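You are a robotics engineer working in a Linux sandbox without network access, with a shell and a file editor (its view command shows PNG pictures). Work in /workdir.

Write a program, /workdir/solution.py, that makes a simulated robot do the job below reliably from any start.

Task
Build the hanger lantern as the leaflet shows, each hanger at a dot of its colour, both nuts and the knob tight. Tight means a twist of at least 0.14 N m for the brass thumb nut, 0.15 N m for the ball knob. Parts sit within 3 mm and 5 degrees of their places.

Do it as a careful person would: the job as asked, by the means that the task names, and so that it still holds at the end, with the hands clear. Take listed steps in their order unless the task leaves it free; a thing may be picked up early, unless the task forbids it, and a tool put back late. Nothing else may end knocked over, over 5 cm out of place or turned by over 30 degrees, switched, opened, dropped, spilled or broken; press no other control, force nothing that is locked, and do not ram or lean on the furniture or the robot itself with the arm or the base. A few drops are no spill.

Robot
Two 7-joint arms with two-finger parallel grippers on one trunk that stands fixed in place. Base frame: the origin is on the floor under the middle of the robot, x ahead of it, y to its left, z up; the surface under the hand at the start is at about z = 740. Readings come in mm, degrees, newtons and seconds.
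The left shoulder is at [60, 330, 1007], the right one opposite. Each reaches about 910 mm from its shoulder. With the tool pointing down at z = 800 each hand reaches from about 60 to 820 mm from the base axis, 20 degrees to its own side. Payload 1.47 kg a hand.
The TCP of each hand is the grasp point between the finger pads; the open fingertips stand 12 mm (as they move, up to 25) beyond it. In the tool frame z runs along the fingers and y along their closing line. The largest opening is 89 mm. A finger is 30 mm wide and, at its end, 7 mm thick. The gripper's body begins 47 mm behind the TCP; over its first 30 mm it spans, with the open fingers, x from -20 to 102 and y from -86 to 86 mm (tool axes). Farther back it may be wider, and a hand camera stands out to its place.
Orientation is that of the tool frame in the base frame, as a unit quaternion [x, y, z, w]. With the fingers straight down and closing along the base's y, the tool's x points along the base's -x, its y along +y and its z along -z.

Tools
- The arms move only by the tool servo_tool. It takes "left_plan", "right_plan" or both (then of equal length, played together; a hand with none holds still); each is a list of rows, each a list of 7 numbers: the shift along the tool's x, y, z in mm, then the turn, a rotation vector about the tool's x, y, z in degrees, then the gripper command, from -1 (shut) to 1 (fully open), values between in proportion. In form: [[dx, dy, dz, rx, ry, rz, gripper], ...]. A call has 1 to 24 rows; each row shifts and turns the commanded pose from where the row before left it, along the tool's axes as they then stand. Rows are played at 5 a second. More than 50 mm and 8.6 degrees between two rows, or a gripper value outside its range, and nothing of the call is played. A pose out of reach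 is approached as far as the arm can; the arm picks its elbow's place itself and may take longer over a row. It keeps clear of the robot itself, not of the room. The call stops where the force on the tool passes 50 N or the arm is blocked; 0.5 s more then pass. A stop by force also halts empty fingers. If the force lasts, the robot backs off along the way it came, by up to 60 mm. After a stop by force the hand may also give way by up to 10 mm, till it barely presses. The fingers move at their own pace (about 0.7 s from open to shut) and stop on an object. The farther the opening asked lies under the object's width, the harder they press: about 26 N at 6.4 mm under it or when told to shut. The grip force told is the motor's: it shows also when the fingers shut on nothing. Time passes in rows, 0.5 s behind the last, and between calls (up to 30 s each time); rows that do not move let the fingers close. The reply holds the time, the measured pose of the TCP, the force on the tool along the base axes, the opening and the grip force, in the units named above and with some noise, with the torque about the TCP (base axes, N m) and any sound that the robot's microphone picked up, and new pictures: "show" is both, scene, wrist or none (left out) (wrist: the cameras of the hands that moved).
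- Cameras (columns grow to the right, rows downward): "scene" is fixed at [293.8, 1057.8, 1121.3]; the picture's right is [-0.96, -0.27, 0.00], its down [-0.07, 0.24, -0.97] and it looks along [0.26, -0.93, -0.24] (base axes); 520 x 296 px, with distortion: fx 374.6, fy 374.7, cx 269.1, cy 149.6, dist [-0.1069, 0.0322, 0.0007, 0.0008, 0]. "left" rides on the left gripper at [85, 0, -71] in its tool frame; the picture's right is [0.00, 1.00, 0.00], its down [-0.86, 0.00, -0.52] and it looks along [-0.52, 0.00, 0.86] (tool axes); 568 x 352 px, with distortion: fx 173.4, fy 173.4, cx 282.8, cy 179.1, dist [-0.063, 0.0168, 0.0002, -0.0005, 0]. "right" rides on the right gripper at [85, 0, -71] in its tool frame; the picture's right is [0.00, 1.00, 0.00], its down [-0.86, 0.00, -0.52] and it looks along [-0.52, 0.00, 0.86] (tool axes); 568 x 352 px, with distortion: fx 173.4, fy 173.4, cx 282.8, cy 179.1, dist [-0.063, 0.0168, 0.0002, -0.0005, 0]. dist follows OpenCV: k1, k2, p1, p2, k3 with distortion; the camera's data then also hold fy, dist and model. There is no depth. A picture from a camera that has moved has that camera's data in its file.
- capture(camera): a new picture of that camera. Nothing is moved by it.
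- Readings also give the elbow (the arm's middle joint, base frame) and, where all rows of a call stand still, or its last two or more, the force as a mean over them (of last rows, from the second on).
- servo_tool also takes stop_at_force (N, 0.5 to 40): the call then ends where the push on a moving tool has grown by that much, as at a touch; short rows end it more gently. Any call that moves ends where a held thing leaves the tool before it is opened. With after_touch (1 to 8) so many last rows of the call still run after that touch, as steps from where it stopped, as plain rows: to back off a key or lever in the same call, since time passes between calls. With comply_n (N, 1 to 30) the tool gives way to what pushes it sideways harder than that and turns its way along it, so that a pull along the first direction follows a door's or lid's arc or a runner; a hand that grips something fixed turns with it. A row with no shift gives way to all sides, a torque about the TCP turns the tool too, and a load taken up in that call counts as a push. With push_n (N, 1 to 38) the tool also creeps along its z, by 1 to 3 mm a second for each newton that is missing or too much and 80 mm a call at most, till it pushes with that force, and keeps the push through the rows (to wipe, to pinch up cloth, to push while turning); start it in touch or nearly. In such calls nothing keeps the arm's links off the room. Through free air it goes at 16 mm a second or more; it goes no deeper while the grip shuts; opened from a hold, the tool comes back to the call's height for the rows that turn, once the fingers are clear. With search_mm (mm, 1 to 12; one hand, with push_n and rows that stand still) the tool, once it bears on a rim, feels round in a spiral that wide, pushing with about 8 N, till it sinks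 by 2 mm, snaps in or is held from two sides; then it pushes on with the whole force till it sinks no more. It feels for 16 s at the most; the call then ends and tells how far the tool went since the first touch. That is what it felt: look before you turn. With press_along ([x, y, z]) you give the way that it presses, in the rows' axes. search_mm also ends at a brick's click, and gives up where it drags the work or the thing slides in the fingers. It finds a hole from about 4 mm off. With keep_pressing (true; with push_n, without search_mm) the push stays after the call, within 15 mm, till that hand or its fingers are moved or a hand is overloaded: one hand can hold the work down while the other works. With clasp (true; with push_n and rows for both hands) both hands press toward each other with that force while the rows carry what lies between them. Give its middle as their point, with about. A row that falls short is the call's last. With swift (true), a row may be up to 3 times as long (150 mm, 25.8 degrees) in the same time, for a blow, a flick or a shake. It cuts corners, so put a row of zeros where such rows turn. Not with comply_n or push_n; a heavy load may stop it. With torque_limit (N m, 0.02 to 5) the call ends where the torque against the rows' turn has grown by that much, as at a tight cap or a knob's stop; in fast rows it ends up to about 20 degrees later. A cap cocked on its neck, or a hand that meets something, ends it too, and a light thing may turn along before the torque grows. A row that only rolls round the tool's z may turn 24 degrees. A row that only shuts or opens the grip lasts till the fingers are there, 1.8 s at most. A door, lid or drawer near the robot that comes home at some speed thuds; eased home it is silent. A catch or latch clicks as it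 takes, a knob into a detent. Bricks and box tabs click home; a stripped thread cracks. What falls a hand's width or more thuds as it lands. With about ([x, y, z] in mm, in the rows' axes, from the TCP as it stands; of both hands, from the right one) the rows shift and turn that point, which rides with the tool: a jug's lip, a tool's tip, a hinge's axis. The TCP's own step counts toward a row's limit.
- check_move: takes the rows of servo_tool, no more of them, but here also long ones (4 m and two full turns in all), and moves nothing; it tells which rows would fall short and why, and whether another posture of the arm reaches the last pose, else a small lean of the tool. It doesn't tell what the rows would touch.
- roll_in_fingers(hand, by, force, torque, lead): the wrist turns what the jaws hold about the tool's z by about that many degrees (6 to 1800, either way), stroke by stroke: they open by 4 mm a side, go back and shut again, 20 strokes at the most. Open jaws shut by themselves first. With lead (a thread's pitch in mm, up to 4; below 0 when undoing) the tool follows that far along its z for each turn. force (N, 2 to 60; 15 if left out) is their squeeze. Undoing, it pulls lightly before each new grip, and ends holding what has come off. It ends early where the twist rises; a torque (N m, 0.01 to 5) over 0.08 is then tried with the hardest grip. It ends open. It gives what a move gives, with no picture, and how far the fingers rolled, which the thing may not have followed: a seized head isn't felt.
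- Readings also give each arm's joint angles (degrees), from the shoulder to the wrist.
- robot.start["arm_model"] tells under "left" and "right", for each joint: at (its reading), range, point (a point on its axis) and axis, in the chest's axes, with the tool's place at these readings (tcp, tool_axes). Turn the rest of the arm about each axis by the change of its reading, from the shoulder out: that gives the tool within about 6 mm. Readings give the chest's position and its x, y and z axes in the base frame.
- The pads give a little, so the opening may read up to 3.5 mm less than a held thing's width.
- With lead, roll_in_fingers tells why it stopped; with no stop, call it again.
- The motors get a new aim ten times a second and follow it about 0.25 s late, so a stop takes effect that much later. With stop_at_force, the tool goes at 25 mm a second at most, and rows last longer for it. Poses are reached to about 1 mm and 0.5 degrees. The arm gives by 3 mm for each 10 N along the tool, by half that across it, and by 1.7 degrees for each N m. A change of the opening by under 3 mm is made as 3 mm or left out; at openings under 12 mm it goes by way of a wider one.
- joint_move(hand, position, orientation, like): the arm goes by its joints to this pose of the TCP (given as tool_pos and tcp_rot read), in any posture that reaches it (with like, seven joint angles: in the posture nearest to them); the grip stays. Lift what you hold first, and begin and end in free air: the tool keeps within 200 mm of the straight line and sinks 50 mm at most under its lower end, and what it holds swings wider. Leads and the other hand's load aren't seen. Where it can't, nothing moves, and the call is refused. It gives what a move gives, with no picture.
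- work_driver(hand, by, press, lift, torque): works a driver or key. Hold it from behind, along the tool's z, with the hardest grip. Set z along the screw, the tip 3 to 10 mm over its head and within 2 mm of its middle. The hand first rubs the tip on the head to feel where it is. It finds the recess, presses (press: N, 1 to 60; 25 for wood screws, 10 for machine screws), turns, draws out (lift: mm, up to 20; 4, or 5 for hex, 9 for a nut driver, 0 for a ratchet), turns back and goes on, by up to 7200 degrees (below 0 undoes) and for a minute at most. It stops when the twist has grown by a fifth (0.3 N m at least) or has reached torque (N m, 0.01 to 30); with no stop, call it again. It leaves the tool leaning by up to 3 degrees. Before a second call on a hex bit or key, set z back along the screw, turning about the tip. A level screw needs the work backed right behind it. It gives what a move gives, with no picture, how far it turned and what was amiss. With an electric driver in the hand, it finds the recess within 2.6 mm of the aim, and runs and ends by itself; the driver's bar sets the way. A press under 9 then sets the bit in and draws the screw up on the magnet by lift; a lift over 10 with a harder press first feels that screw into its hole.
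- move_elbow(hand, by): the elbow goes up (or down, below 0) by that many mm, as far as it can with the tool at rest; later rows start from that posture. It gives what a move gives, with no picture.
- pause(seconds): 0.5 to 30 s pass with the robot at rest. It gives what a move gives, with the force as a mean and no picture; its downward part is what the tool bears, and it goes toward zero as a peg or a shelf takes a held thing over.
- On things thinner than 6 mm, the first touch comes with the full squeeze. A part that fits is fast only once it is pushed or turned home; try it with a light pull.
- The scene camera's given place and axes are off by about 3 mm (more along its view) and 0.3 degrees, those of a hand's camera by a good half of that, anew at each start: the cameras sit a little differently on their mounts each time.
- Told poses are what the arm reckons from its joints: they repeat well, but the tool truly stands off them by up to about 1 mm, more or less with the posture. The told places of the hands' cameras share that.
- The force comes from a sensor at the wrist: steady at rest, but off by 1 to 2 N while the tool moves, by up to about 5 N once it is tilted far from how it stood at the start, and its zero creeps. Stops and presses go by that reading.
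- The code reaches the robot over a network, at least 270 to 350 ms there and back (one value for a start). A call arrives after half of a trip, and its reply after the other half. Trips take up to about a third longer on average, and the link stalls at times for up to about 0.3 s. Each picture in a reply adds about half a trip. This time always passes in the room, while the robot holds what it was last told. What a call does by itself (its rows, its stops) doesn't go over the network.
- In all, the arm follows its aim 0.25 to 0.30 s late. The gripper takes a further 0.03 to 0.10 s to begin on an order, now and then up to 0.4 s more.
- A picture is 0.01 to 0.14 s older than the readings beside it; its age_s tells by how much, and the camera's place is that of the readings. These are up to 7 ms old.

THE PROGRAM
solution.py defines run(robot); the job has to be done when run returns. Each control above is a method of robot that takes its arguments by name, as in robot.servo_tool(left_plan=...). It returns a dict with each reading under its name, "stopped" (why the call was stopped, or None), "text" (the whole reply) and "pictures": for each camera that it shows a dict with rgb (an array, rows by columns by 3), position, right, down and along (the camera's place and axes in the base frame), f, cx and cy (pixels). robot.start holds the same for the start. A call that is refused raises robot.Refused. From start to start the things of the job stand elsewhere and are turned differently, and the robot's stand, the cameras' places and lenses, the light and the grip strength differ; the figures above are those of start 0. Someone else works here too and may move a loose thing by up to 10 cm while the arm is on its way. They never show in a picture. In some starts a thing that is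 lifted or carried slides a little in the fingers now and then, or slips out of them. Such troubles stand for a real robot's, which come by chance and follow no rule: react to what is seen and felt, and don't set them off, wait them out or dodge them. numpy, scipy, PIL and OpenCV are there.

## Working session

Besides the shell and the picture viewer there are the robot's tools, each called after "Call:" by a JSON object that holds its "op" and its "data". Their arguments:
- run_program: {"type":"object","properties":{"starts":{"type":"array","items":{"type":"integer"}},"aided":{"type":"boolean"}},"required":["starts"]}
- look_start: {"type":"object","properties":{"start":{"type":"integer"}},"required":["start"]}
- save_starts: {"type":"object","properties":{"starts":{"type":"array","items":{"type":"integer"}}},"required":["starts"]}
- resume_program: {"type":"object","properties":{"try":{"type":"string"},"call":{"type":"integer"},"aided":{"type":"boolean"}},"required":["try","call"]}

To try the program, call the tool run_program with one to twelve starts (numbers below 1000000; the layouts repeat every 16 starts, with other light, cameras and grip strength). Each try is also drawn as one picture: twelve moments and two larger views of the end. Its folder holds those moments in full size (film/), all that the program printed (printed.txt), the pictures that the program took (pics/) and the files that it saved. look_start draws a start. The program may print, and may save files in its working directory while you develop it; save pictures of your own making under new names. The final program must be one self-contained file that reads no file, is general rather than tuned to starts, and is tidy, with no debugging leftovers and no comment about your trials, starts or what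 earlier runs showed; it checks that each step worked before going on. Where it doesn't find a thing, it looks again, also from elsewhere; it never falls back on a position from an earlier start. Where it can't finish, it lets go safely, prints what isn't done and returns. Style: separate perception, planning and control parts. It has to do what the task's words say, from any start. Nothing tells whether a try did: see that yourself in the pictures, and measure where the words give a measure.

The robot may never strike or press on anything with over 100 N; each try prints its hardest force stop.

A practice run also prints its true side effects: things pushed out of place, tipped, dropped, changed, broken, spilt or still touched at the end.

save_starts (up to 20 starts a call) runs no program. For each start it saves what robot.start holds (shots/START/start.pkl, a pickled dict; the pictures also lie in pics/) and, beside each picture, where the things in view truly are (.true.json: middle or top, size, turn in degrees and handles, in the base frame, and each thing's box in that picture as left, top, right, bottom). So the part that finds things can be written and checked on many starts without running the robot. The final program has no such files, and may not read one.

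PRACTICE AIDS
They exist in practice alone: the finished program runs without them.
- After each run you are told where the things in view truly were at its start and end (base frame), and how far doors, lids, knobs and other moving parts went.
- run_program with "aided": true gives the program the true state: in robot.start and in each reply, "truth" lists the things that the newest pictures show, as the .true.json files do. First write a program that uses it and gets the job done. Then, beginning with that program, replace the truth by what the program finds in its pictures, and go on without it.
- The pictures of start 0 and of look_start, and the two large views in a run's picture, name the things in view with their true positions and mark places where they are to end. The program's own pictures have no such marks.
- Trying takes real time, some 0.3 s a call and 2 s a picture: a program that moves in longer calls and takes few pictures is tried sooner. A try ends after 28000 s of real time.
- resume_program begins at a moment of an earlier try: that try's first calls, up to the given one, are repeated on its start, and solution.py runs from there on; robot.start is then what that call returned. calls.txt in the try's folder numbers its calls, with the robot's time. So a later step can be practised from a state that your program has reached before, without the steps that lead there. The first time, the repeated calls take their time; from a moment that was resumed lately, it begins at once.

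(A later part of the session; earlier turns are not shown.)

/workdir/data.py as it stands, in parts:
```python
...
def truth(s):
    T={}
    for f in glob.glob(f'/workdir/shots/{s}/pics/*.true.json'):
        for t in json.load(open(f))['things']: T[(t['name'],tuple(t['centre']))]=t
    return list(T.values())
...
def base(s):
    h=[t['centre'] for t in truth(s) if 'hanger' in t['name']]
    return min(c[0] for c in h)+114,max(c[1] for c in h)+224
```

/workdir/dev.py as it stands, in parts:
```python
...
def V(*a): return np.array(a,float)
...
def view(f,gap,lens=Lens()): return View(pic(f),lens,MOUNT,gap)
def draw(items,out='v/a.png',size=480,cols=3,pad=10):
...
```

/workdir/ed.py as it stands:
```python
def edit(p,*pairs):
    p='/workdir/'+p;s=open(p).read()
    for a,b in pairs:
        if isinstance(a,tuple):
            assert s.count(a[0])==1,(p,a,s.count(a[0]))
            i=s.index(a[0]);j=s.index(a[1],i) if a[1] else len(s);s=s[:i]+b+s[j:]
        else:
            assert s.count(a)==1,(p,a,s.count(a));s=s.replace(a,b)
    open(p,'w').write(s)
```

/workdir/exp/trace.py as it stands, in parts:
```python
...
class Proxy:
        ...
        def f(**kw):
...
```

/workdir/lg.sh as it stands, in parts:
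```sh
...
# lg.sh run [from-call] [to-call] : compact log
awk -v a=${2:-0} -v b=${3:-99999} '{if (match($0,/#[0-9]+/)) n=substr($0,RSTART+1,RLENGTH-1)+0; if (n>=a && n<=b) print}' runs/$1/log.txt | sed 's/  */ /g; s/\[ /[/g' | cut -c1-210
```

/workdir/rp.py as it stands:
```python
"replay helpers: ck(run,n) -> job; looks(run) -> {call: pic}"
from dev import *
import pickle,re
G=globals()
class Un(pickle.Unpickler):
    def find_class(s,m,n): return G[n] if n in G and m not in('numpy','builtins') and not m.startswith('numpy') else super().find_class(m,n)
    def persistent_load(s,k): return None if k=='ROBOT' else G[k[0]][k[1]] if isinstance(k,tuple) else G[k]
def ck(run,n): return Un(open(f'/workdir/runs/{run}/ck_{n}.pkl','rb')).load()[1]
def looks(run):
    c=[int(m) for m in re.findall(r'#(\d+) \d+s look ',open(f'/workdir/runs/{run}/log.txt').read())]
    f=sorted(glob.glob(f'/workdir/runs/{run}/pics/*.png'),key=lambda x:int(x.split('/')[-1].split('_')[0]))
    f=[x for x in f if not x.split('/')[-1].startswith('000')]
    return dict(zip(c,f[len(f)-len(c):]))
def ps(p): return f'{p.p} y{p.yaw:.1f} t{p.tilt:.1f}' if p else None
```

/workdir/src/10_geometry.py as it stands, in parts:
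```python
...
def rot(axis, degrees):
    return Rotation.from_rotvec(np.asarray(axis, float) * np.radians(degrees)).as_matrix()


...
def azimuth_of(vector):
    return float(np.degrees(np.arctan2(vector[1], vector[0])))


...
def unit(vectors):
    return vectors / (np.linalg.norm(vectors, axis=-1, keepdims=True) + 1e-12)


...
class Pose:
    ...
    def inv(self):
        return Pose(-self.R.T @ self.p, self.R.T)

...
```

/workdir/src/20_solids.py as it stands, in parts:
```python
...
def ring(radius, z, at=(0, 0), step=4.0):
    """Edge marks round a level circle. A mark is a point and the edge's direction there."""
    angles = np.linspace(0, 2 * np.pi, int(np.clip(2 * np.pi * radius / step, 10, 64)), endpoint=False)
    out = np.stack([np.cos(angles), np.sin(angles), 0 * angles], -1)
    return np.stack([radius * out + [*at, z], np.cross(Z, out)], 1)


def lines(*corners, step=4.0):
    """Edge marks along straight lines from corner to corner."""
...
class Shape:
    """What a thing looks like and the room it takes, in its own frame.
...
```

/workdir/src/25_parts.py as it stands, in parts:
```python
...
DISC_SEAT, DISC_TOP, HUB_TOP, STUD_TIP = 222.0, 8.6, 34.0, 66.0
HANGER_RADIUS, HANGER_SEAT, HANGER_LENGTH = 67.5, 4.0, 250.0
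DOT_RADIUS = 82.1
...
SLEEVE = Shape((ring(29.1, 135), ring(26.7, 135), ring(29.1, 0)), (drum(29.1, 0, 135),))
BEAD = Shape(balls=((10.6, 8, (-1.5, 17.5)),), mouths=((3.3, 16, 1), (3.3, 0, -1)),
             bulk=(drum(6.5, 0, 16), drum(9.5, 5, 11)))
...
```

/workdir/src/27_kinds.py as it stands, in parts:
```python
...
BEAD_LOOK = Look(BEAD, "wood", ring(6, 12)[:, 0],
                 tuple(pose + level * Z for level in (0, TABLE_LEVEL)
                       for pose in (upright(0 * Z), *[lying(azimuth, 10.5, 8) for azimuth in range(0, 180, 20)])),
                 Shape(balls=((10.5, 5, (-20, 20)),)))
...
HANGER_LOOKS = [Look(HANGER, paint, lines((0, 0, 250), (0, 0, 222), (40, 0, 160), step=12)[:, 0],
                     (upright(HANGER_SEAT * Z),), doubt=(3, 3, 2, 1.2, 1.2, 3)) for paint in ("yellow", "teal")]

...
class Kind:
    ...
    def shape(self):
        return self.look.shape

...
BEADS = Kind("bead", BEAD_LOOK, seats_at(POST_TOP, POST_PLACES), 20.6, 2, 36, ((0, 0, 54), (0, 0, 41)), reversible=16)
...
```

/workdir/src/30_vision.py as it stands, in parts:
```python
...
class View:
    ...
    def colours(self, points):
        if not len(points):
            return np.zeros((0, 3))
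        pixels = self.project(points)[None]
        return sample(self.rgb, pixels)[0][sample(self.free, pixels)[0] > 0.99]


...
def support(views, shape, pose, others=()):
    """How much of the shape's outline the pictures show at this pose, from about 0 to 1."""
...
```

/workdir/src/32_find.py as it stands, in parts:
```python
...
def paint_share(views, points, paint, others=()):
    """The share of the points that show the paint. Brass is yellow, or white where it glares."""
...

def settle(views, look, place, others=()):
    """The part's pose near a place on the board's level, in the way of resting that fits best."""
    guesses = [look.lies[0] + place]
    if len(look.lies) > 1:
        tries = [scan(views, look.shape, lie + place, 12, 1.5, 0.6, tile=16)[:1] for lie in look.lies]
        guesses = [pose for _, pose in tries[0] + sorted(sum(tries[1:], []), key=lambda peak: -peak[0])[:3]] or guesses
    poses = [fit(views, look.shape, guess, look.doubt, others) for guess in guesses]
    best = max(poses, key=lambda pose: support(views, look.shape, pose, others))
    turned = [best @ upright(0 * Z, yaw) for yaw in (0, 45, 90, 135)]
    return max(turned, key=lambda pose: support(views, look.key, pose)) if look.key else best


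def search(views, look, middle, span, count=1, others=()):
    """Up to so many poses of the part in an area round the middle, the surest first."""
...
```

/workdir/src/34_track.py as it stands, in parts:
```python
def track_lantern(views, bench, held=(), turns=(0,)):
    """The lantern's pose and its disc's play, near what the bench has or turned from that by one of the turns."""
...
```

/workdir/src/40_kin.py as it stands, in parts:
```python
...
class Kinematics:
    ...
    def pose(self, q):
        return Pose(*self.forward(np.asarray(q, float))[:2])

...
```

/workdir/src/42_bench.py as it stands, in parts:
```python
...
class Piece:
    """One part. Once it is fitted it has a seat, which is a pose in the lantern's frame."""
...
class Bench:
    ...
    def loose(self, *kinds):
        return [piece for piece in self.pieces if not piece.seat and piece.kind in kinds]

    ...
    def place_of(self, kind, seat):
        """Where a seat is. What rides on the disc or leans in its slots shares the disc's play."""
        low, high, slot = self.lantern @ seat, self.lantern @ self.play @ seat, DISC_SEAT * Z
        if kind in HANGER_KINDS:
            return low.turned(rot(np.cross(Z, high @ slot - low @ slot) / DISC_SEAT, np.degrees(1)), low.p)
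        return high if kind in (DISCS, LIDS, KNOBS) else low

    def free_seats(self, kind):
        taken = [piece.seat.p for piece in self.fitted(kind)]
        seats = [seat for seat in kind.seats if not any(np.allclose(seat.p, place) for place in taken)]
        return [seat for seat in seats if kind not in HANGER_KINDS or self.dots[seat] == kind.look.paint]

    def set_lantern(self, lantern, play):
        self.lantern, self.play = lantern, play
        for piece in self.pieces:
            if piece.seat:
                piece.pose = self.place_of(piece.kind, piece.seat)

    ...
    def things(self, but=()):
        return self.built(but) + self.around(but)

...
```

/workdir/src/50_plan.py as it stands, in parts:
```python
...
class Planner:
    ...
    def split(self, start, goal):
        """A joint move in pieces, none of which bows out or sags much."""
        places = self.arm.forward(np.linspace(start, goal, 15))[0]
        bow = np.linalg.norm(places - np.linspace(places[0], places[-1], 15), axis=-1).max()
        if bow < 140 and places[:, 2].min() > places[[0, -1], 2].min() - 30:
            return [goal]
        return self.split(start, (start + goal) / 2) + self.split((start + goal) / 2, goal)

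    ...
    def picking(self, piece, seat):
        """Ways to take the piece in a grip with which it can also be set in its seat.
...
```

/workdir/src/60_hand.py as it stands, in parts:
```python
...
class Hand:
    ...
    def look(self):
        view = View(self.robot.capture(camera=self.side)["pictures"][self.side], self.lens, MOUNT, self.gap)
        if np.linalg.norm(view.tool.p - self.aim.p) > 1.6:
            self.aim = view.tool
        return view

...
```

Call:
{"op": "run_program", "data": {"starts": [2,5,6,11], "aided": true}}

```text
start 2: the program ran to its end; ended at 579 s after 318 calls; force stops 0; side effects: none; picture: runs/022_start2/film.png
truly, at the start (base frame, mm): battery candle middle [439.0, 295.0, 799.0], turned -178.0 degrees; frosted sleeve middle [707.0, 233.0, 816.0], turned 88.0 degrees; wooden bead middle [489.0, 195.0, 757.0], turned -24.0 degrees; wooden bead middle [437.0, 164.0, 757.0], turned -97.0 degrees; slotted disc middle [488.0, 476.0, 790.0], turned -153.0 degrees; yellow hanger middle [503.0, -170.0, 877.0], turned 0.0 degrees; teal hanger middle [503.0, -225.0, 877.0], turned 0.0 degrees; yellow hanger middle [503.0, -280.0, 877.0], turned 0.0 degrees; teal hanger middle [503.0, -335.0, 877.0], turned 0.0 degrees; yellow hanger middle [643.0, -170.0, 877.0], turned 0.0 degrees; teal hanger middle [643.0, -225.0, 877.0], turned 0.0 degrees; yellow hanger middle [643.0, -280.0, 877.0], turned 0.0 degrees; teal hanger middle [643.0, -335.0, 877.0], turned 0.0 degrees; tin lid middle [715.0, 396.0, 766.0], turned 178.0 degrees; brass thumb nut middle [583.0, 306.0, 755.0], turned 113.0 degrees; brass thumb nut middle [542.0, 185.0, 755.0], turned -79.0 degrees
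truly, at the end (base frame, mm): frosted sleeve middle [618.0, 56.0, 838.0], turned 72.0 degrees; slotted disc middle [618.0, 56.0, 1004.0], turned 91.0 degrees; yellow hanger middle [503.0, -170.0, 877.0], turned 0.0 degrees; teal hanger middle [503.0, -225.0, 877.0], turned 0.0 degrees; yellow hanger middle [503.0, -280.0, 877.0], turned 0.0 degrees; teal hanger middle [503.0, -335.0, 877.0], turned 0.0 degrees; yellow hanger middle [643.0, -170.0, 879.0], turned 0.0 degrees; teal hanger middle [643.0, -225.0, 878.0], turned 0.0 degrees; yellow hanger middle [643.0, -280.0, 877.0], turned 0.0 degrees; teal hanger middle [643.0, -335.0, 877.0], turned 0.0 degrees; tin lid middle [715.0, 396.0, 766.0], turned 178.0 degrees; brass thumb nut middle [583.0, 306.0, 755.0], turned 113.0 degrees; brass thumb nut middle [542.0, 185.0, 755.0], turned -79.0 degrees; ball knob middle [640.0, 239.0, 764.0], turned -176.0 degrees; hanger lantern board middle [605.0, 55.0, 757.0], turned -90.0 degrees; lantern base middle [618.0, 55.0, 870.0], turned -90.0 degrees
PROBE t t0 r2 at t-0.9 r2.0 z20.6 IN then hold t0.0 r-0.7 seat t-0.2 r0.1
PROBE t t0 r-1 at t-0.6 r-1.8 z20.8 IN then hold t0.8 r0.2 seat t0.2 r-0.1
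PROBE t t0 r3 at t0.5 r2.3 z19.7 IN then hold t-0.4 r-0.2 seat t0.0 r-0.3
PROBE t t0 r-2 at t-0.4 r-2.6 z20.8 IN then hold t0.7 r0.2 seat t-0.3 r0.0
PROBE t t0 r4 at t1.0 r3.6 z18.5 IN then hold t-1.2 r-0.2 seat t0.1 r0.2
PROBE t t0 r-3 at t-1.3 r-1.9 z21.1 IN then hold t1.3 r0.5 seat t0.3 r-0.6
dev stop
END #318 579s real 857

start 5: the program ran to its end; ended at 258 s after 120 calls; force stops 0; side effects: none; picture: runs/022_start5/film.png
truly, at the start (base frame, mm): battery candle middle [455.0, 201.0, 799.0], turned -87.0 degrees; frosted sleeve middle [701.0, 256.0, 816.0], turned -81.0 degrees; wooden bead middle [451.0, 124.0, 757.0], turned 96.0 degrees; wooden bead middle [359.0, 284.0, 750.0], turned 91.0 degrees; slotted disc middle [421.0, 444.0, 789.0], turned 155.0 degrees; yellow hanger middle [453.0, -170.0, 877.0], turned 0.0 degrees; teal hanger middle [453.0, -225.0, 877.0], turned 0.0 degrees; yellow hanger middle [453.0, -280.0, 877.0], turned 0.0 degrees; teal hanger middle [453.0, -335.0, 877.0], turned 0.0 degrees; yellow hanger middle [593.0, -170.0, 877.0], turned 0.0 degrees; teal hanger middle [593.0, -225.0, 877.0], turned 0.0 degrees; yellow hanger middle [593.0, -280.0, 877.0], turned 0.0 degrees; teal hanger middle [593.0, -335.0, 877.0], turned 0.0 degrees; tin lid middle [642.0, 403.0, 766.0], turned -90.0 degrees; brass thumb nut middle [465.0, 310.0, 755.0], turned -26.0 degrees; brass thumb nut middle [495.0, 261.0, 755.0], turned 74.0 degrees
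truly, at the end (base frame, mm): battery candle middle [568.0, 55.0, 815.0], turned -148.0 degrees; frosted sleeve middle [567.0, 55.0, 838.0], turned -96.0 degrees; wooden bead middle [567.0, 10.0, 963.0], turned 92.0 degrees; wooden bead middle [359.0, 284.0, 750.0], turned 91.0 degrees; slotted disc middle [420.0, 444.0, 789.0], turned 155.0 degrees; yellow hanger middle [453.0, -170.0, 877.0], turned 0.0 degrees; teal hanger middle [453.0, -225.0, 877.0], turned 0.0 degrees; yellow hanger middle [453.0, -280.0, 877.0], turned 0.0 degrees; teal hanger middle [453.0, -335.0, 877.0], turned 0.0 degrees; yellow hanger middle [593.0, -170.0, 877.0], turned 0.0 degrees; teal hanger middle [593.0, -225.0, 877.0], turned 0.0 degrees; yellow hanger middle [593.0, -280.0, 877.0], turned 0.0 degrees; teal hanger middle [593.0, -335.0, 877.0], turned 0.0 degrees; tin lid middle [642.0, 403.0, 766.0], turned -90.0 degrees; brass thumb nut middle [465.0, 310.0, 755.0], turned -26.0 degrees; brass thumb nut middle [495.0, 261.0, 755.0], turned 74.0 degrees
Trying again, as no arm reaches there clear of other things.
Trying again, as no arm reaches there clear of other things.
Trying again, as no arm reaches there clear of other things.
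Stopped, as no arm reaches there clear of other things. Not done: 1 x bead not fitted, 1 x disc not fitted, 2 x nut not fitted, 4 x yellow hanger not fitted, 4 x teal hanger not fitted, 1 x lid not fi
END #120 258s real 305

start 6: the program ran to its end; ended at 314 s after 148 calls; force stops 0; side effects: none; picture: runs/022_start6/film.png
truly, at the start (base frame, mm): battery candle middle [515.0, 142.0, 799.0], turned -136.0 degrees; frosted sleeve middle [767.0, 160.0, 816.0], turned -90.0 degrees; wooden bead middle [852.0, 120.0, 750.0], turned -94.0 degrees; wooden bead middle [505.0, 58.0, 757.0], turned 160.0 degrees; slotted disc middle [546.0, 316.0, 790.0], turned -90.0 degrees; yellow hanger middle [553.0, -270.0, 877.0], turned 0.0 degrees; teal hanger middle [553.0, -325.0, 877.0], turned 0.0 degrees; yellow hanger middle [553.0, -380.0, 877.0], turned 0.0 degrees; teal hanger middle [553.0, -435.0, 877.0], turned 0.0 degrees; yellow hanger middle [693.0, -270.0, 877.0], turned 0.0 degrees; teal hanger middle [693.0, -325.0, 877.0], turned 0.0 degrees; yellow hanger middle [693.0, -380.0, 877.0], turned 0.0 degrees; teal hanger middle [693.0, -435.0, 877.0], turned 0.0 degrees; tin lid middle [742.0, 303.0, 766.0], turned -90.0 degrees; brass thumb nut middle [583.0, 193.0, 755.0], turned -160.0 degrees; brass thumb nut middle [609.0, 75.0, 755.0], turned 177.0 degrees
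truly, at the end (base frame, mm): frosted sleeve middle [667.0, -44.0, 838.0], turned -79.0 degrees; wooden bead middle [668.0, 2.0, 963.0], turned -3.0 degrees; wooden bead middle [667.0, -90.0, 963.0], turned 115.0 degrees; slotted disc middle [546.0, 316.0, 790.0], turned -90.0 degrees; yellow hanger middle [553.0, -270.0, 877.0], turned 0.0 degrees; teal hanger middle [553.0, -325.0, 877.0], turned 0.0 degrees; yellow hanger middle [553.0, -380.0, 877.0], turned 0.0 degrees; teal hanger middle [553.0, -435.0, 877.0], turned 0.0 degrees; yellow hanger middle [693.0, -270.0, 877.0], turned 0.0 degrees; teal hanger middle [693.0, -325.0, 877.0], turned 0.0 degrees; yellow hanger middle [693.0, -380.0, 877.0], turned 0.0 degrees; teal hanger middle [693.0, -435.0, 877.0], turned 0.0 degrees; tin lid middle [742.0, 303.0, 766.0], turned -90.0 degrees; brass thumb nut middle [583.0, 193.0, 755.0], turned -160.0 degrees; brass thumb nut middle [609.0, 75.0, 755.0], turned 177.0 degrees; ball knob middle [699.0, 155.0, 764.0], turned -90.0 degrees
  File "solution.py", line 1779, in g
  File "solution.py", line 1628, in confirm
  File "solution.py", line 1779, in g
  File "solution.py", line 1446, in measure
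  File "solution.py", line 663, in likeness
  File "solution.py", line 653, in paint_share
ValueError: need at least one array to concatenate
END #147 313s real 367

start 11: the program ran to its end; ended at 204 s after 103 calls; force stops 0; side effects: none; picture: runs/022_start11/film.png
truly, at the start (base frame, mm): battery candle middle [527.0, 310.0, 799.0], turned -90.0 degrees; frosted sleeve middle [767.0, 310.0, 816.0], turned -90.0 degrees; wooden bead middle [479.0, 186.0, 757.0], turned 28.0 degrees; wooden bead middle [535.0, 254.0, 757.0], turned -66.0 degrees; slotted disc middle [519.0, 494.0, 789.0], turned -39.0 degrees; yellow hanger middle [553.0, -120.0, 877.0], turned 0.0 degrees; teal hanger middle [553.0, -175.0, 877.0], turned 0.0 degrees; yellow hanger middle [553.0, -230.0, 877.0], turned 0.0 degrees; teal hanger middle [553.0, -285.0, 877.0], turned 0.0 degrees; yellow hanger middle [693.0, -120.0, 877.0], turned 0.0 degrees; teal hanger middle [693.0, -175.0, 877.0], turned 0.0 degrees; yellow hanger middle [693.0, -230.0, 877.0], turned 0.0 degrees; teal hanger middle [693.0, -285.0, 877.0], turned 0.0 degrees; tin lid middle [742.0, 453.0, 766.0], turned -90.0 degrees; brass thumb nut middle [590.0, 337.0, 755.0], turned -65.0 degrees; brass thumb nut middle [652.0, 275.0, 755.0], turned -90.0 degrees
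truly, at the end (base frame, mm): battery candle middle [668.0, 105.0, 815.0], turned -165.0 degrees; frosted sleeve middle [667.0, 105.0, 838.0], turned -90.0 degrees; wooden bead middle [479.0, 186.0, 757.0], turned 28.0 degrees; wooden bead middle [667.0, 59.0, 963.0], turned -81.0 degrees; slotted disc middle [519.0, 494.0, 789.0], turned -39.0 degrees; yellow hanger middle [553.0, -120.0, 877.0], turned 0.0 degrees; teal hanger middle [553.0, -175.0, 877.0], turned 0.0 degrees; yellow hanger middle [553.0, -230.0, 877.0], turned 0.0 degrees; teal hanger middle [553.0, -285.0, 877.0], turned 0.0 degrees; yellow hanger middle [693.0, -120.0, 877.0], turned 0.0 degrees; teal hanger middle [693.0, -175.0, 877.0], turned 0.0 degrees; yellow hanger middle [693.0, -230.0, 877.0], turned 0.0 degrees; teal hanger middle [693.0, -285.0, 877.0], turned 0.0 degrees; tin lid middle [742.0, 453.0, 766.0], turned -90.0 degrees; brass thumb nut middle [590.0, 337.0, 755.0], turned -65.0 degrees; brass thumb nut middle [652.0, 275.0, 755.0], turned -90.0 degrees
  File "solution.py", line 1779, in g
  File "solution.py", line 1628, in confirm
  File "solution.py", line 1779, in g
  File "solution.py", line 1446, in measure
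  File "solution.py", line 663, in likeness
  File "solution.py", line 653, in paint_share
ValueError: need at least one array to concatenate
END #103 204s real 260
```

```bash
cd /workdir
grep PROBE runs/022_start2/log.txt | cut -c7-; for s in 6 11; do echo "--- $s"; grep -v -E " (play[0-9]+) " runs/022_start$s/log.txt | sed 's/  */ /g' | grep -B22 Traceback | cut -c1-150; done
```

```text
y t0 r1 at t-0.3 r0.9 z18.5 IN then hold t1.1 r0.9 seat t0.3 r0.2
y t1 r1 at t1.5 r1.6 z18.5 IN then hold t-1.2 r0.1 seat t-0.4 r-0.1
y t-1 r1 at t-2.1 r0.8 z23.5 -- then hold t-0.1 r0.0 seat t0.1 r-0.2
y t2 r1 at t1.6 r1.9 z18.2 IN then hold t-1.1 r0.8 seat t0.3 r0.3
y t-2 r1 at t-2.8 r1.0 z23.4 -- then hold t-0.0 r-0.3 seat t-0.2 r-0.0
y t3 r1 at t2.2 r0.8 z23.1 -- then hold t0.3 r0.2 seat t0.1 r-0.2
y t-3 r1 at t-3.1 r1.3 z23.2 -- then hold t-0.0 r-0.3 seat t-0.3 r0.1
y t0 r0 at t-0.8 r0.7 z18.8 IN then hold t1.4 r1.7 seat t0.3 r-0.2
y t0 r2 at t0.3 r3.0 z18.2 IN then hold t0.2 r-0.6 seat t-0.2 r0.2
y t0 r-1 at t-0.4 r-1.0 z23.1 -- then hold t0.6 r0.8 seat t0.0 r0.4
y t0 r3 at t0.8 r3.5 z18.8 IN then hold t-0.0 r-1.0 seat t-0.0 r-0.5
y t0 r-2 at t0.2 r-2.8 z22.8 -- then hold t0.3 r-0.2 seat t0.2 r-0.2
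y t0 r4 at t1.2 r3.1 z18.8 IN then hold t-0.4 r-0.5 seat t-0.4 r0.3
y t0 r-3 at t0.1 r-1.7 z22.7 -- then hold t0.6 r0.3 seat t0.4 r-0.2
t t0 r1 at t0.1 r2.9 z19.3 IN then hold t0.2 r0.1 seat t-0.2 r0.3
t t1 r1 at t1.3 r2.5 z19.2 IN then hold t-0.2 r0.0 seat t0.3 r0.1
t t-1 r1 at t-0.5 r1.9 z19.3 IN then hold t0.6 r-0.0 seat t-0.2 r-0.3
t t2 r1 at t3.0 r2.3 z21.3 IN then hold t0.1 r0.0 seat t0.5 r-0.1
t t-2 r1 at t-0.6 r2.2 z19.1 IN then hold t1.2 r0.7 seat t-0.5 r0.4
t t3 r1 at t3.9 r-0.0 z21.3 IN then hold t0.9 r0.4 seat t0.3 r-0.1
t t-3 r1 at t-2.6 r-0.1 z21.2 IN then hold t-0.3 r0.0 seat t-0.4 r0.2
t t0 r0 at t-0.7 r-0.6 z20.7 IN then hold t0.2 r0.5 seat t0.0 r-0.0
t t0 r2 at t-0.9 r2.0 z20.6 IN then hold t0.0 r-0.7 seat t-0.2 r0.1
t t0 r-1 at t-0.6 r-1.8 z20.8 IN then hold t0.8 r0.2 seat t0.2 r-0.1
t t0 r3 at t0.5 r2.3 z19.7 IN then hold t-0.4 r-0.2 seat t0.0 r-0.3
t t0 r-2 at t-0.4 r-2.6 z20.8 IN then hold t0.7 r0.2 seat t-0.3 r0.0
t t0 r4 at t1.0 r3.6 z18.5 IN then hold t-1.2 r-0.2 seat t0.1 r0.2
t t0 r-3 at t-1.3 r-1.9 z21.1 IN then hold t1.3 r0.5 seat t0.3 r-0.6
--- 6
 PLAN left az75 l-55 c6 [10, 47, 0, 54, 55, 88, 78] 0.3s
 REFUSED joint_move it found no way there; nothing moved
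 #137 296s jm l p[781.2 122.7 876.9] e[-0.1 0.4 0.6] F[-0.9 0.2 -1. ] Tz0.07 gap20.5 q [9, 54, 1, 58, 31, 57, 32]
 #138 298s jm l p[ 678.3 83.3 1035.4] e[-0.8 -0.3 -0.8] F[-1.8 0. -1.9] Tz0.21 gap20.9 q [3, 46, 2, 53, 53, 93, 76]
 #138 298s jm l p[ 678.3 83.3 1035.4] e[-0.8 -0.3 -0.8] F[-1.8 0. -1.9] Tz0.21 gap20.9 q [3, 46, 2, 53, 53, 93, 76]
 #139 299s jm l p[ 673.6 24.6 1025.7] e[ 0.2 0.7 -0.5] F[-1.2 -0.3 -1.5] Tz0.18 gap20.9 q [8, 47, 3, 54, 53, 88, 79]
 #140 299s look left off [-0.1 0.2 0.2]
 hold [ 0.2 0. 28.9] d [ 0.2 -0. 0.3] rot [0. 0.4 0. ] sup 0.16 world [ 667.2 1.3 1009.7] y-104.9 t0.6
 truth wooden bead [667.0, 2.0, 1017.0] -3.0 178 [1008.0, 1025.0]
 lantern [667.7 -45. 748.9] y-0.0 t0.2 top [667.9 -44.2 988.9] play [0. 0.] 0.0 sup 0.54
 #142 302s look left off [-0.1 0.1 0.2]
 hold [ 0.2 0. 29.2] d [0. 0. 0.3] rot [-0. 0.2 -0. ] sup 0.16 world [667.8 1.6 995.6] y-105.0 t0.3
 truth wooden bead [668.0, 3.0, 1003.0] -3.0 178 [995.0, 1012.0]
 lantern [667.7 -45.6 748.5] y-0.0 t0.1 top [668. -45.3 988.5] play [0. 0.] 0.0 sup 0.56
 - #142 302s lower
 #144 310s TOUCH23 l p[673.9 23.4 972.1] e[-0.3 -0.6 -0.1] F[-1.4 -0.4 -0.8] Tz0.18 gap20.9
 HEIGHT 1.2
 - #146 313s confirm bead 0
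 #147 313s look left off [-0. -0. 0.1]
 lantern [667.6 -45.1 749.2] y0.0 t0.1 top [667.2 -44.9 989.2] play [0. 0.] 0.0 sup 0.59
 measure bead None d None like 0.13
 truth wooden bead [668.0, 2.0, 963.0] -3.0 180 [955.0, 971.0]
Traceback (most recent call last):
--- 11
 hold [-1.8 -0.1 27.7] d [ 0.1 -0.1 -0.1] rot [ 0. -0.1 0. ] sup 0.54 world [536.7 253.1 788.5] y0.1 t0.0
 truth wooden bead [536.0, 254.0, 796.0] -66.0 0 [788.0, 804.0]
 - #93 184s bring
 PLAN left az-30 l5 c4 [24, 38, 0, 53, 1, 84, -6] 0.4s
 #94 188s jm l p[ 511.3 128. 1096.3] e[-0. -0.7 0.3] F[ 0.1 -0.2 0. ] Tz-0.01 gap20.9 q [17, -1, 7, 98, 1, 78, -6]
 #95 190s jm l p[ 666.5 59. 1035.9] e[-0.1 -0.5 -0.1] F[-0.2 0. 0.2] Tz-0.01 gap20.9 q [24, 39, 0, 52, 1, 84, -6]
 #96 190s look left off [-0.2 -0.2 0. ]
 hold [-1.8 -0. 27.6] d [-0. 0. -0.1] rot [-0. -0.3 -0. ] sup 0.54 world [ 666.9 58.9 1008.4] y-15.0 t0.4
 truth wooden bead [666.0, 59.0, 1016.0] -81.0 0 [1008.0, 1024.0]
 lantern [667.2 105. 747.9] y-0.1 t0.1 top [666.8 104.9 987.9] play [0. 0.] 0.0 sup 0.52
 #98 192s look left off [ 0.2 -0.1 -0.1]
 hold [-1.8 -0. 27.5] d [ 0. 0. -0.1] rot [-0. -0.2 -0. ] sup 0.52 world [667. 58.8 994.9] y-15.0 t0.0
 truth wooden bead [666.0, 59.0, 1002.0] -81.0 1 [994.0, 1010.0]
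 lantern [667.3 104.9 748.8] y-0.1 t0.1 top [667.6 105.2 988.8] play [0. 0.] 0.0 sup 0.53
 - #98 192s lower
 #100 200s TOUCH23 l p[666.5 58.8 983.2] e[-0.2 -0.8 -0. ] F[-0.4 0.2 0.5] Tz0.01 gap20.9
 HEIGHT 0.8
 - #102 204s confirm bead 0
 #103 204s look left off [0.2 0. 0.2]
 lantern [667.4 104.6 749.3] y-0.0 t0.1 top [667.8 104.8 989.3] play [0. 0.] 0.0 sup 0.54
 measure bead None d None like 0.17
 truth wooden bead [667.0, 59.0, 963.0] -81.0 0 [955.0, 971.0]
Traceback (most recent call last):
```

```bash
cd /workdir && grep -h -A1 "confirm" runs/022_start*/log.txt >/dev/null; for r in 017_start0 022_start2 022_start5 022_start6 022_start11; do echo $r $(awk '/confirm/{k=$5} /measure/&&k{print k,$NF; k=""}' runs/$r/log.txt | tr '\n' ' '); done; cat > t17.py <<'E'
from rp import *
it=[]
for run,c,n in (('022_start11',103,None),('022_start6',147,None),('022_start6',142,None)):
    L=looks(run);n=max(int(f.split('_')[-1][:-4]) for f in glob.glob(f'runs/{run}/ck_*'));j=ck(run,n);b=j.bench
    v=view(L[c],26.6 if c!=142 else 20.9,j.left.lens);seat=b.free_seats(BEADS)[0];b.set_lantern(*track_lantern([v],b));p=b.place_of(BEADS,seat)+(c==142)*41*Z
    print(support([v],BEAD,p,b.things()),paint_share([v],p@BEAD_LOOK.spots,'wood',b.things()))
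    it.append((v,[(BEAD,p,b.things())]))
draw(it,size=400,pad=25)
E
python t17.py
```

```text
017_start0 candle 0.53 sleeve 0.47 bead 0.31 bead 0.37 disc 0.55
022_start2 candle 0.57 sleeve 0.70 bead 0.40 bead 0.42 disc 0.58
022_start5 candle 0.56 sleeve 0.64 bead 0.27
022_start6 candle 0.63 sleeve 0.65 bead 0.32 bead 0.13 in piece)
022_start11 candle 0.58 sleeve 0.62 bead 0.17 in piece)
0.1757595968082869 0.8888888888888888
0.12945149484248933 0.8888888888888888
0.12992983612984813 0.9090909090909091
```

View /workdir/v/a.png

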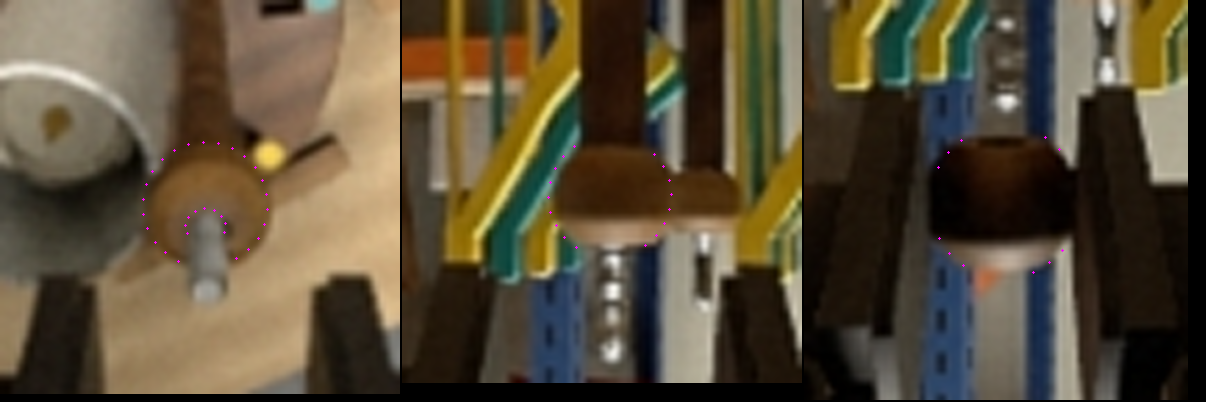

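```bash
cd /workdir && grep -v -E " (play[0-9]+|jm|look) " runs/022_start5/log.txt | sed 's/  */ /g' | tail -32 | cut -c1-150; grep -v -E " (play[0-9]+|jm|look) " runs/022_start6/log.txt | sed 's/  */ /g' | grep -A22 "add bead" | tail -26 | cut -c1-150
```

```text
 - #92 204s bring
 PLAN left az-60 l0 c3 [32, 25, 0, 72, 0, 83, -28] 0.5s
 hold [ 0.5 0.1 27. ] d [-0.1 0. -0.1] rot [-0. -0.1 0. ] sup 0.51 world [ 566.7 8.9 1008.8] y-0.1 t0.1
 truth wooden bead [567.0, 9.0, 1016.0] 92.0 0 [1008.0, 1024.0]
 lantern [567. 55.9 748.9] y-0.0 t0.1 top [567.4 55.7 988.9] play [0. 0.] 0.0 sup 0.57
 hold [ 0.5 0.1 26.9] d [ 0.1 0. -0. ] rot [-0. -0.1 0. ] sup 0.52 world [567.2 9.3 996.6] y-0.1 t0.2
 truth wooden bead [567.0, 10.0, 1004.0] 92.0 0 [996.0, 1012.0]
 lantern [566.9 55.6 749.2] y-0.1 t0.1 top [567.1 55.5 989.2] play [0. 0.] 0.0 sup 0.56
 - #97 212s lower
 #99 220s TOUCH23 l p[566.7 9.7 982.3] e[-0.1 -0.4 0. ] F[0.1 0.1 0.2] Tz0.00 gap20.9
 HEIGHT 0.2
 - #101 224s confirm bead 0
 lantern [566.9 55.5 749.3] y-0.0 t0.1 top [567.3 55.3 989.3] play [0. 0.] 0.0 sup 0.56
 measure bead [566.7 9.4 955.3] y-0.0 t0.1 d [-0.4 0.1 0.1] like 0.27
 truth wooden bead [567.0, 10.0, 963.0] 92.0 0 [955.0, 971.0]
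== #102 224s add bead
 SEARCH wood 2 [359.1 276.3 748.7] 30 2.3s 
 0.44 [362.2 277. 749.4] y119.3 t90.0
Trying again, as no arm reaches there clear of other things.
== #108 234s add bead
 SEARCH wood 2 [362.2 277. 748.7] 30 2.3s 
 0.40 [361.8 276.9 749.5] y-60.6 t90.0
Trying again, as no arm reaches there clear of other things.
== #112 243s add bead
 SEARCH wood 2 [361.8 276.9 748.7] 30 2.2s 
 0.41 [361.8 276.9 749.6] y-59.3 t90.0
Trying again, as no arm reaches there clear of other things.
== #116 250s add bead
 SEARCH wood 2 [361.8 276.9 748.7] 30 2.3s 
 0.40 [362.1 276.6 749.6] y119.6 t90.0
Stopped, as no arm reaches there clear of other things. Not done: 1 x bead not fitted, 1 x disc not fitted, 2 x nut not fitted, 4 x yellow hanger not 
END #120 258s real 305
 lantern [667. -44.5 749.8] y-0.1 t0.1 top [667.3 -44.8 989.8] play [0. 0.] 0.0 sup 0.55
 measure bead [664.9 -90.1 955.7] y-45.1 t0.1 d [-2.3 0.6 -0.1] like 0.32
--
== #107 234s add bead
 SEARCH wood 1 [497.4 105.5 748.8] 130 1.4s
 SEARCH wood 1 [497.3 255.5 748.8] 130 1.2s
 SEARCH wood 1 [497.1 405.5 748.8] 130 1.2s
 SEARCH wood 1 [647.1 405.7 748.8] 130 1.2s
 SEARCH wood 1 [647.3 255.7 748.8] 130 1.3s
 SEARCH wood 1 [647.4 125.7 748.8] 130 1.3s
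 SEARCH wood 1 [797.4 125.8 748.8] 130 0.3s 
 0.48 [854.7 112.9 750.4] y134.8 t90.0
 SEARCH wood 2 [854.7 112.9 748.8] 30 0.5s 
 0.46 [859. 117. 750.1] y160.3 t90.0
 PLAN left az-20 l35 c24 [15, 56, 0, 74, 11, 16, -15] 0.8s
 - #129 280s take bead
 measure bead [859. 116.9 750.2] y160.4 t90.0 d [-0.1 -0.1 0.2] like 0.40
 truth wooden bead [852.0, 120.0, 750.0] -94.0 90 [738.0, 763.0]
 hold [ 0.1 0. 28.6] d [1.4 0. 1. ] rot [-0. 0.3 -0. ] sup 0.17 world [860.4 116.1 788.6] y-35.9 t90.5
 truth wooden bead [854.0, 119.0, 789.0] -110.0 90 [777.0, 802.0]
 - #136 292s bring
 PLAN left az75 l-55 c6 [10, 47, 0, 54, 55, 88, 78] 0.3s
 REFUSED joint_move it found no way there; nothing moved
 hold [ 0.2 0. 28.9] d [ 0.2 -0. 0.3] rot [0. 0.4 0. ] sup 0.16 world [ 667.2 1.3 1009.7] y-104.9 t0.6
 truth wooden bead [667.0, 2.0, 1017.0] -3.0 178 [1008.0, 1025.0]
 lantern [667.7 -45. 748.9] y-0.0 t0.2 top [667.9 -44.2 988.9] play [0. 0.] 0.0 sup 0.54
```

```bash
cd /workdir && cat > t18.py <<'E'
from rp import *
for s in (5,8,6):
    for t in truth(s):
        if 'board' in t['name'] or ('bead' in t['name'] and t['tilt']>30): print(s,base(s),{k:v for k,v in t.items() if k!='box'})
run='022_start5';L=looks(run);j=ck(run,116);b=j.bench;pc=b.loose(BEADS)[0];print(ps(pc.pose),b.site.inv@pc.heart,pc.pose.R[:,2])
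vs=[view(L[c],35.6,j.left.lens) for c in sorted(L)[-2:]]
edge=Shape((lines((-190,180,0),(-190,280,0)),))
draw([(v,[(BEAD,pc.pose,[]),(edge,b.site,[])]) for v in vs],size=500,pad=12)
E
python t18.py
```

```text
5 (567.0, 54.0) {'name': 'wooden bead', 'centre': [359.0, 284.0, 750.0], 'size': [21.0, 21.0, 16.0], 'yaw': 91.0, 'tilt': 90, 'foot_top_z': [738.0, 763.0]}
8 (567.0, 104.0) {'name': 'wooden bead', 'centre': [359.0, 284.0, 750.0], 'size': [21.0, 21.0, 16.0], 'yaw': -89.0, 'tilt': 90, 'foot_top_z': [736.0, 765.0]}
6 (667.0, -46.0) {'name': 'wooden bead', 'centre': [852.0, 120.0, 750.0], 'size': [21.0, 21.0, 16.0], 'yaw': -94.0, 'tilt': 90, 'foot_top_z': [738.0, 763.0]}
[361.84 276.85 749.59] y-59.3 t90.0 [-211.23  231.55    0.9 ] [-0.5   0.87 -0.  ]
```

View /workdir/v/a.png

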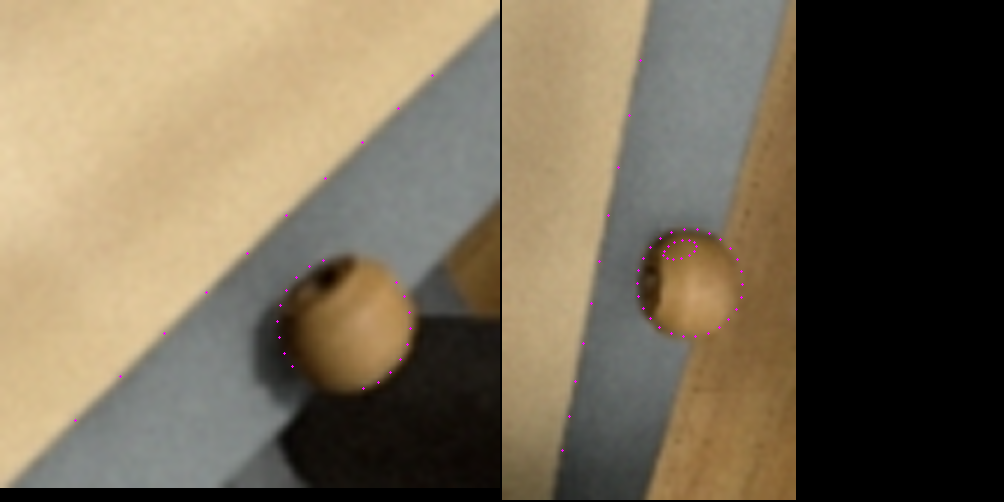

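```bash
cd /workdir && python - <<'E'
from ed import edit
edit('src/25_parts.py',("HANGER_RADIUS, HANGER_SEAT, HANGER_LENGTH = 67.5,","HANGER_RADIUS, HANGER_SEAT, HANGER_LENGTH = 69.6,"),
 ("doubt=(3, 3, 2, 1.2, 1.2, 3))","doubt=(3, 3, 0.6, 1.2, 1.2, 3))"),
 ("BEAD = Shape(balls=((10.6, 8, (-1.5, 17.5)),),","BEAD = Shape(balls=((10.6, 8, (-0.8, 16.8)),),"))
edit('src/32_find.py',
 ('''def settle(views''','''def bore_contrast(views, shape, pose):
    """How much darker than their rims the pictures show the mouths of the shape's bore."""
    total = 0.0
    for view, (radius, z, way) in product(views, shape.mouths):
        if way * unit(pose.inv @ view.pose.p - z * Z)[2] > 0.15:
            inner, outer = (view.colours(pose @ ring(share * radius, z)[:, 0]) for share in (0.45, 1.6))
            total += np.log((outer + 8).mean() / (inner + 8).mean()) if len(inner) and len(outer) else 0.0
    return total


def settle(views'''),
 ('''    turned = [best @''','''    if look.shape.mouths and best.tilt > 45:
        middle = best @ (np.mean([z for _, z, _ in look.shape.mouths]) * Z)
        return max((best.turned(rot(Z, turn), middle) for turn in range(0, 180, 3)),
                   key=lambda pose: bore_contrast(views, look.shape, pose))
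    turned = [best @'''))
E
cat > t19.py <<'E'
from rp import *
it=[]
for run,n,pairs,at in (('022_start5',116,None,V(359,284,749)),('022_start6',107,None,V(852,120,749))):
    L=looks(run);j=ck(run,n);b=j.bench;cs=sorted(L);b.pieces=[p for p in b.pieces if p.seat or p.kind is not BEADS]
    prs=[cs[-8:][i:i+2] for i in (0,2,4,6)] if '5' in run[-1] else [[c for c in cs if c<129][-2:]]
    for pr in prs:
        vs=[view(L[c],35.6,j.left.lens) for c in pr]
        sc,p=search(vs,BEAD_LOOK,at,30,1,b.things())[0];print(run,pr,round(sc,2),p@(8*Z),round(azimuth_of(p.R[:,2])),round(p.tilt),[round(bore_contrast(vs,BEAD,p.turned(rot(Z,t),p@(8*Z))),2) for t in range(0,180,15)])
    it+=[(v,[(BEAD,p,[])]) for v in vs]
    pc=Piece(BEADS,p);b.pieces.append(pc);P=j.left.planner;print([(round(x.cost),x.way[1].R[:,2].round(2)) for x in P.picking(pc,b.free_seats(BEADS)[0])])
draw(it,size=280,pad=8,cols=4)
E
python t19.py
```

```text
Traceback (most recent call last):
  File "<stdin>", line 2, in <module>
  File "/workdir/ed.py", line 8, in edit
    assert s.count(a)==1,(p,a,s.count(a));s=s.replace(a,b)
           ^^^^^^^^^^^^^
AssertionError: ('/workdir/src/25_parts.py', 'doubt=(3, 3, 2, 1.2, 1.2, 3))', 0)
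Traceback (most recent call last):
  File "/workdir/t19.py", line 8, in <module>
    sc,p=search(vs,BEAD_LOOK,at,30,1,b.things())[0];print(run,pr,round(sc,2),p@(8*Z),round(azimuth_of(p.R[:,2])),round(p.tilt),[round(bore_contrast(vs,BEAD,p.turned(rot(Z,t),p@(8*Z))),2) for t in range(0,180,15)])
                                                                                                                                      ^^^^^^^^^^^^^
NameError: name 'bore_contrast' is not defined
```

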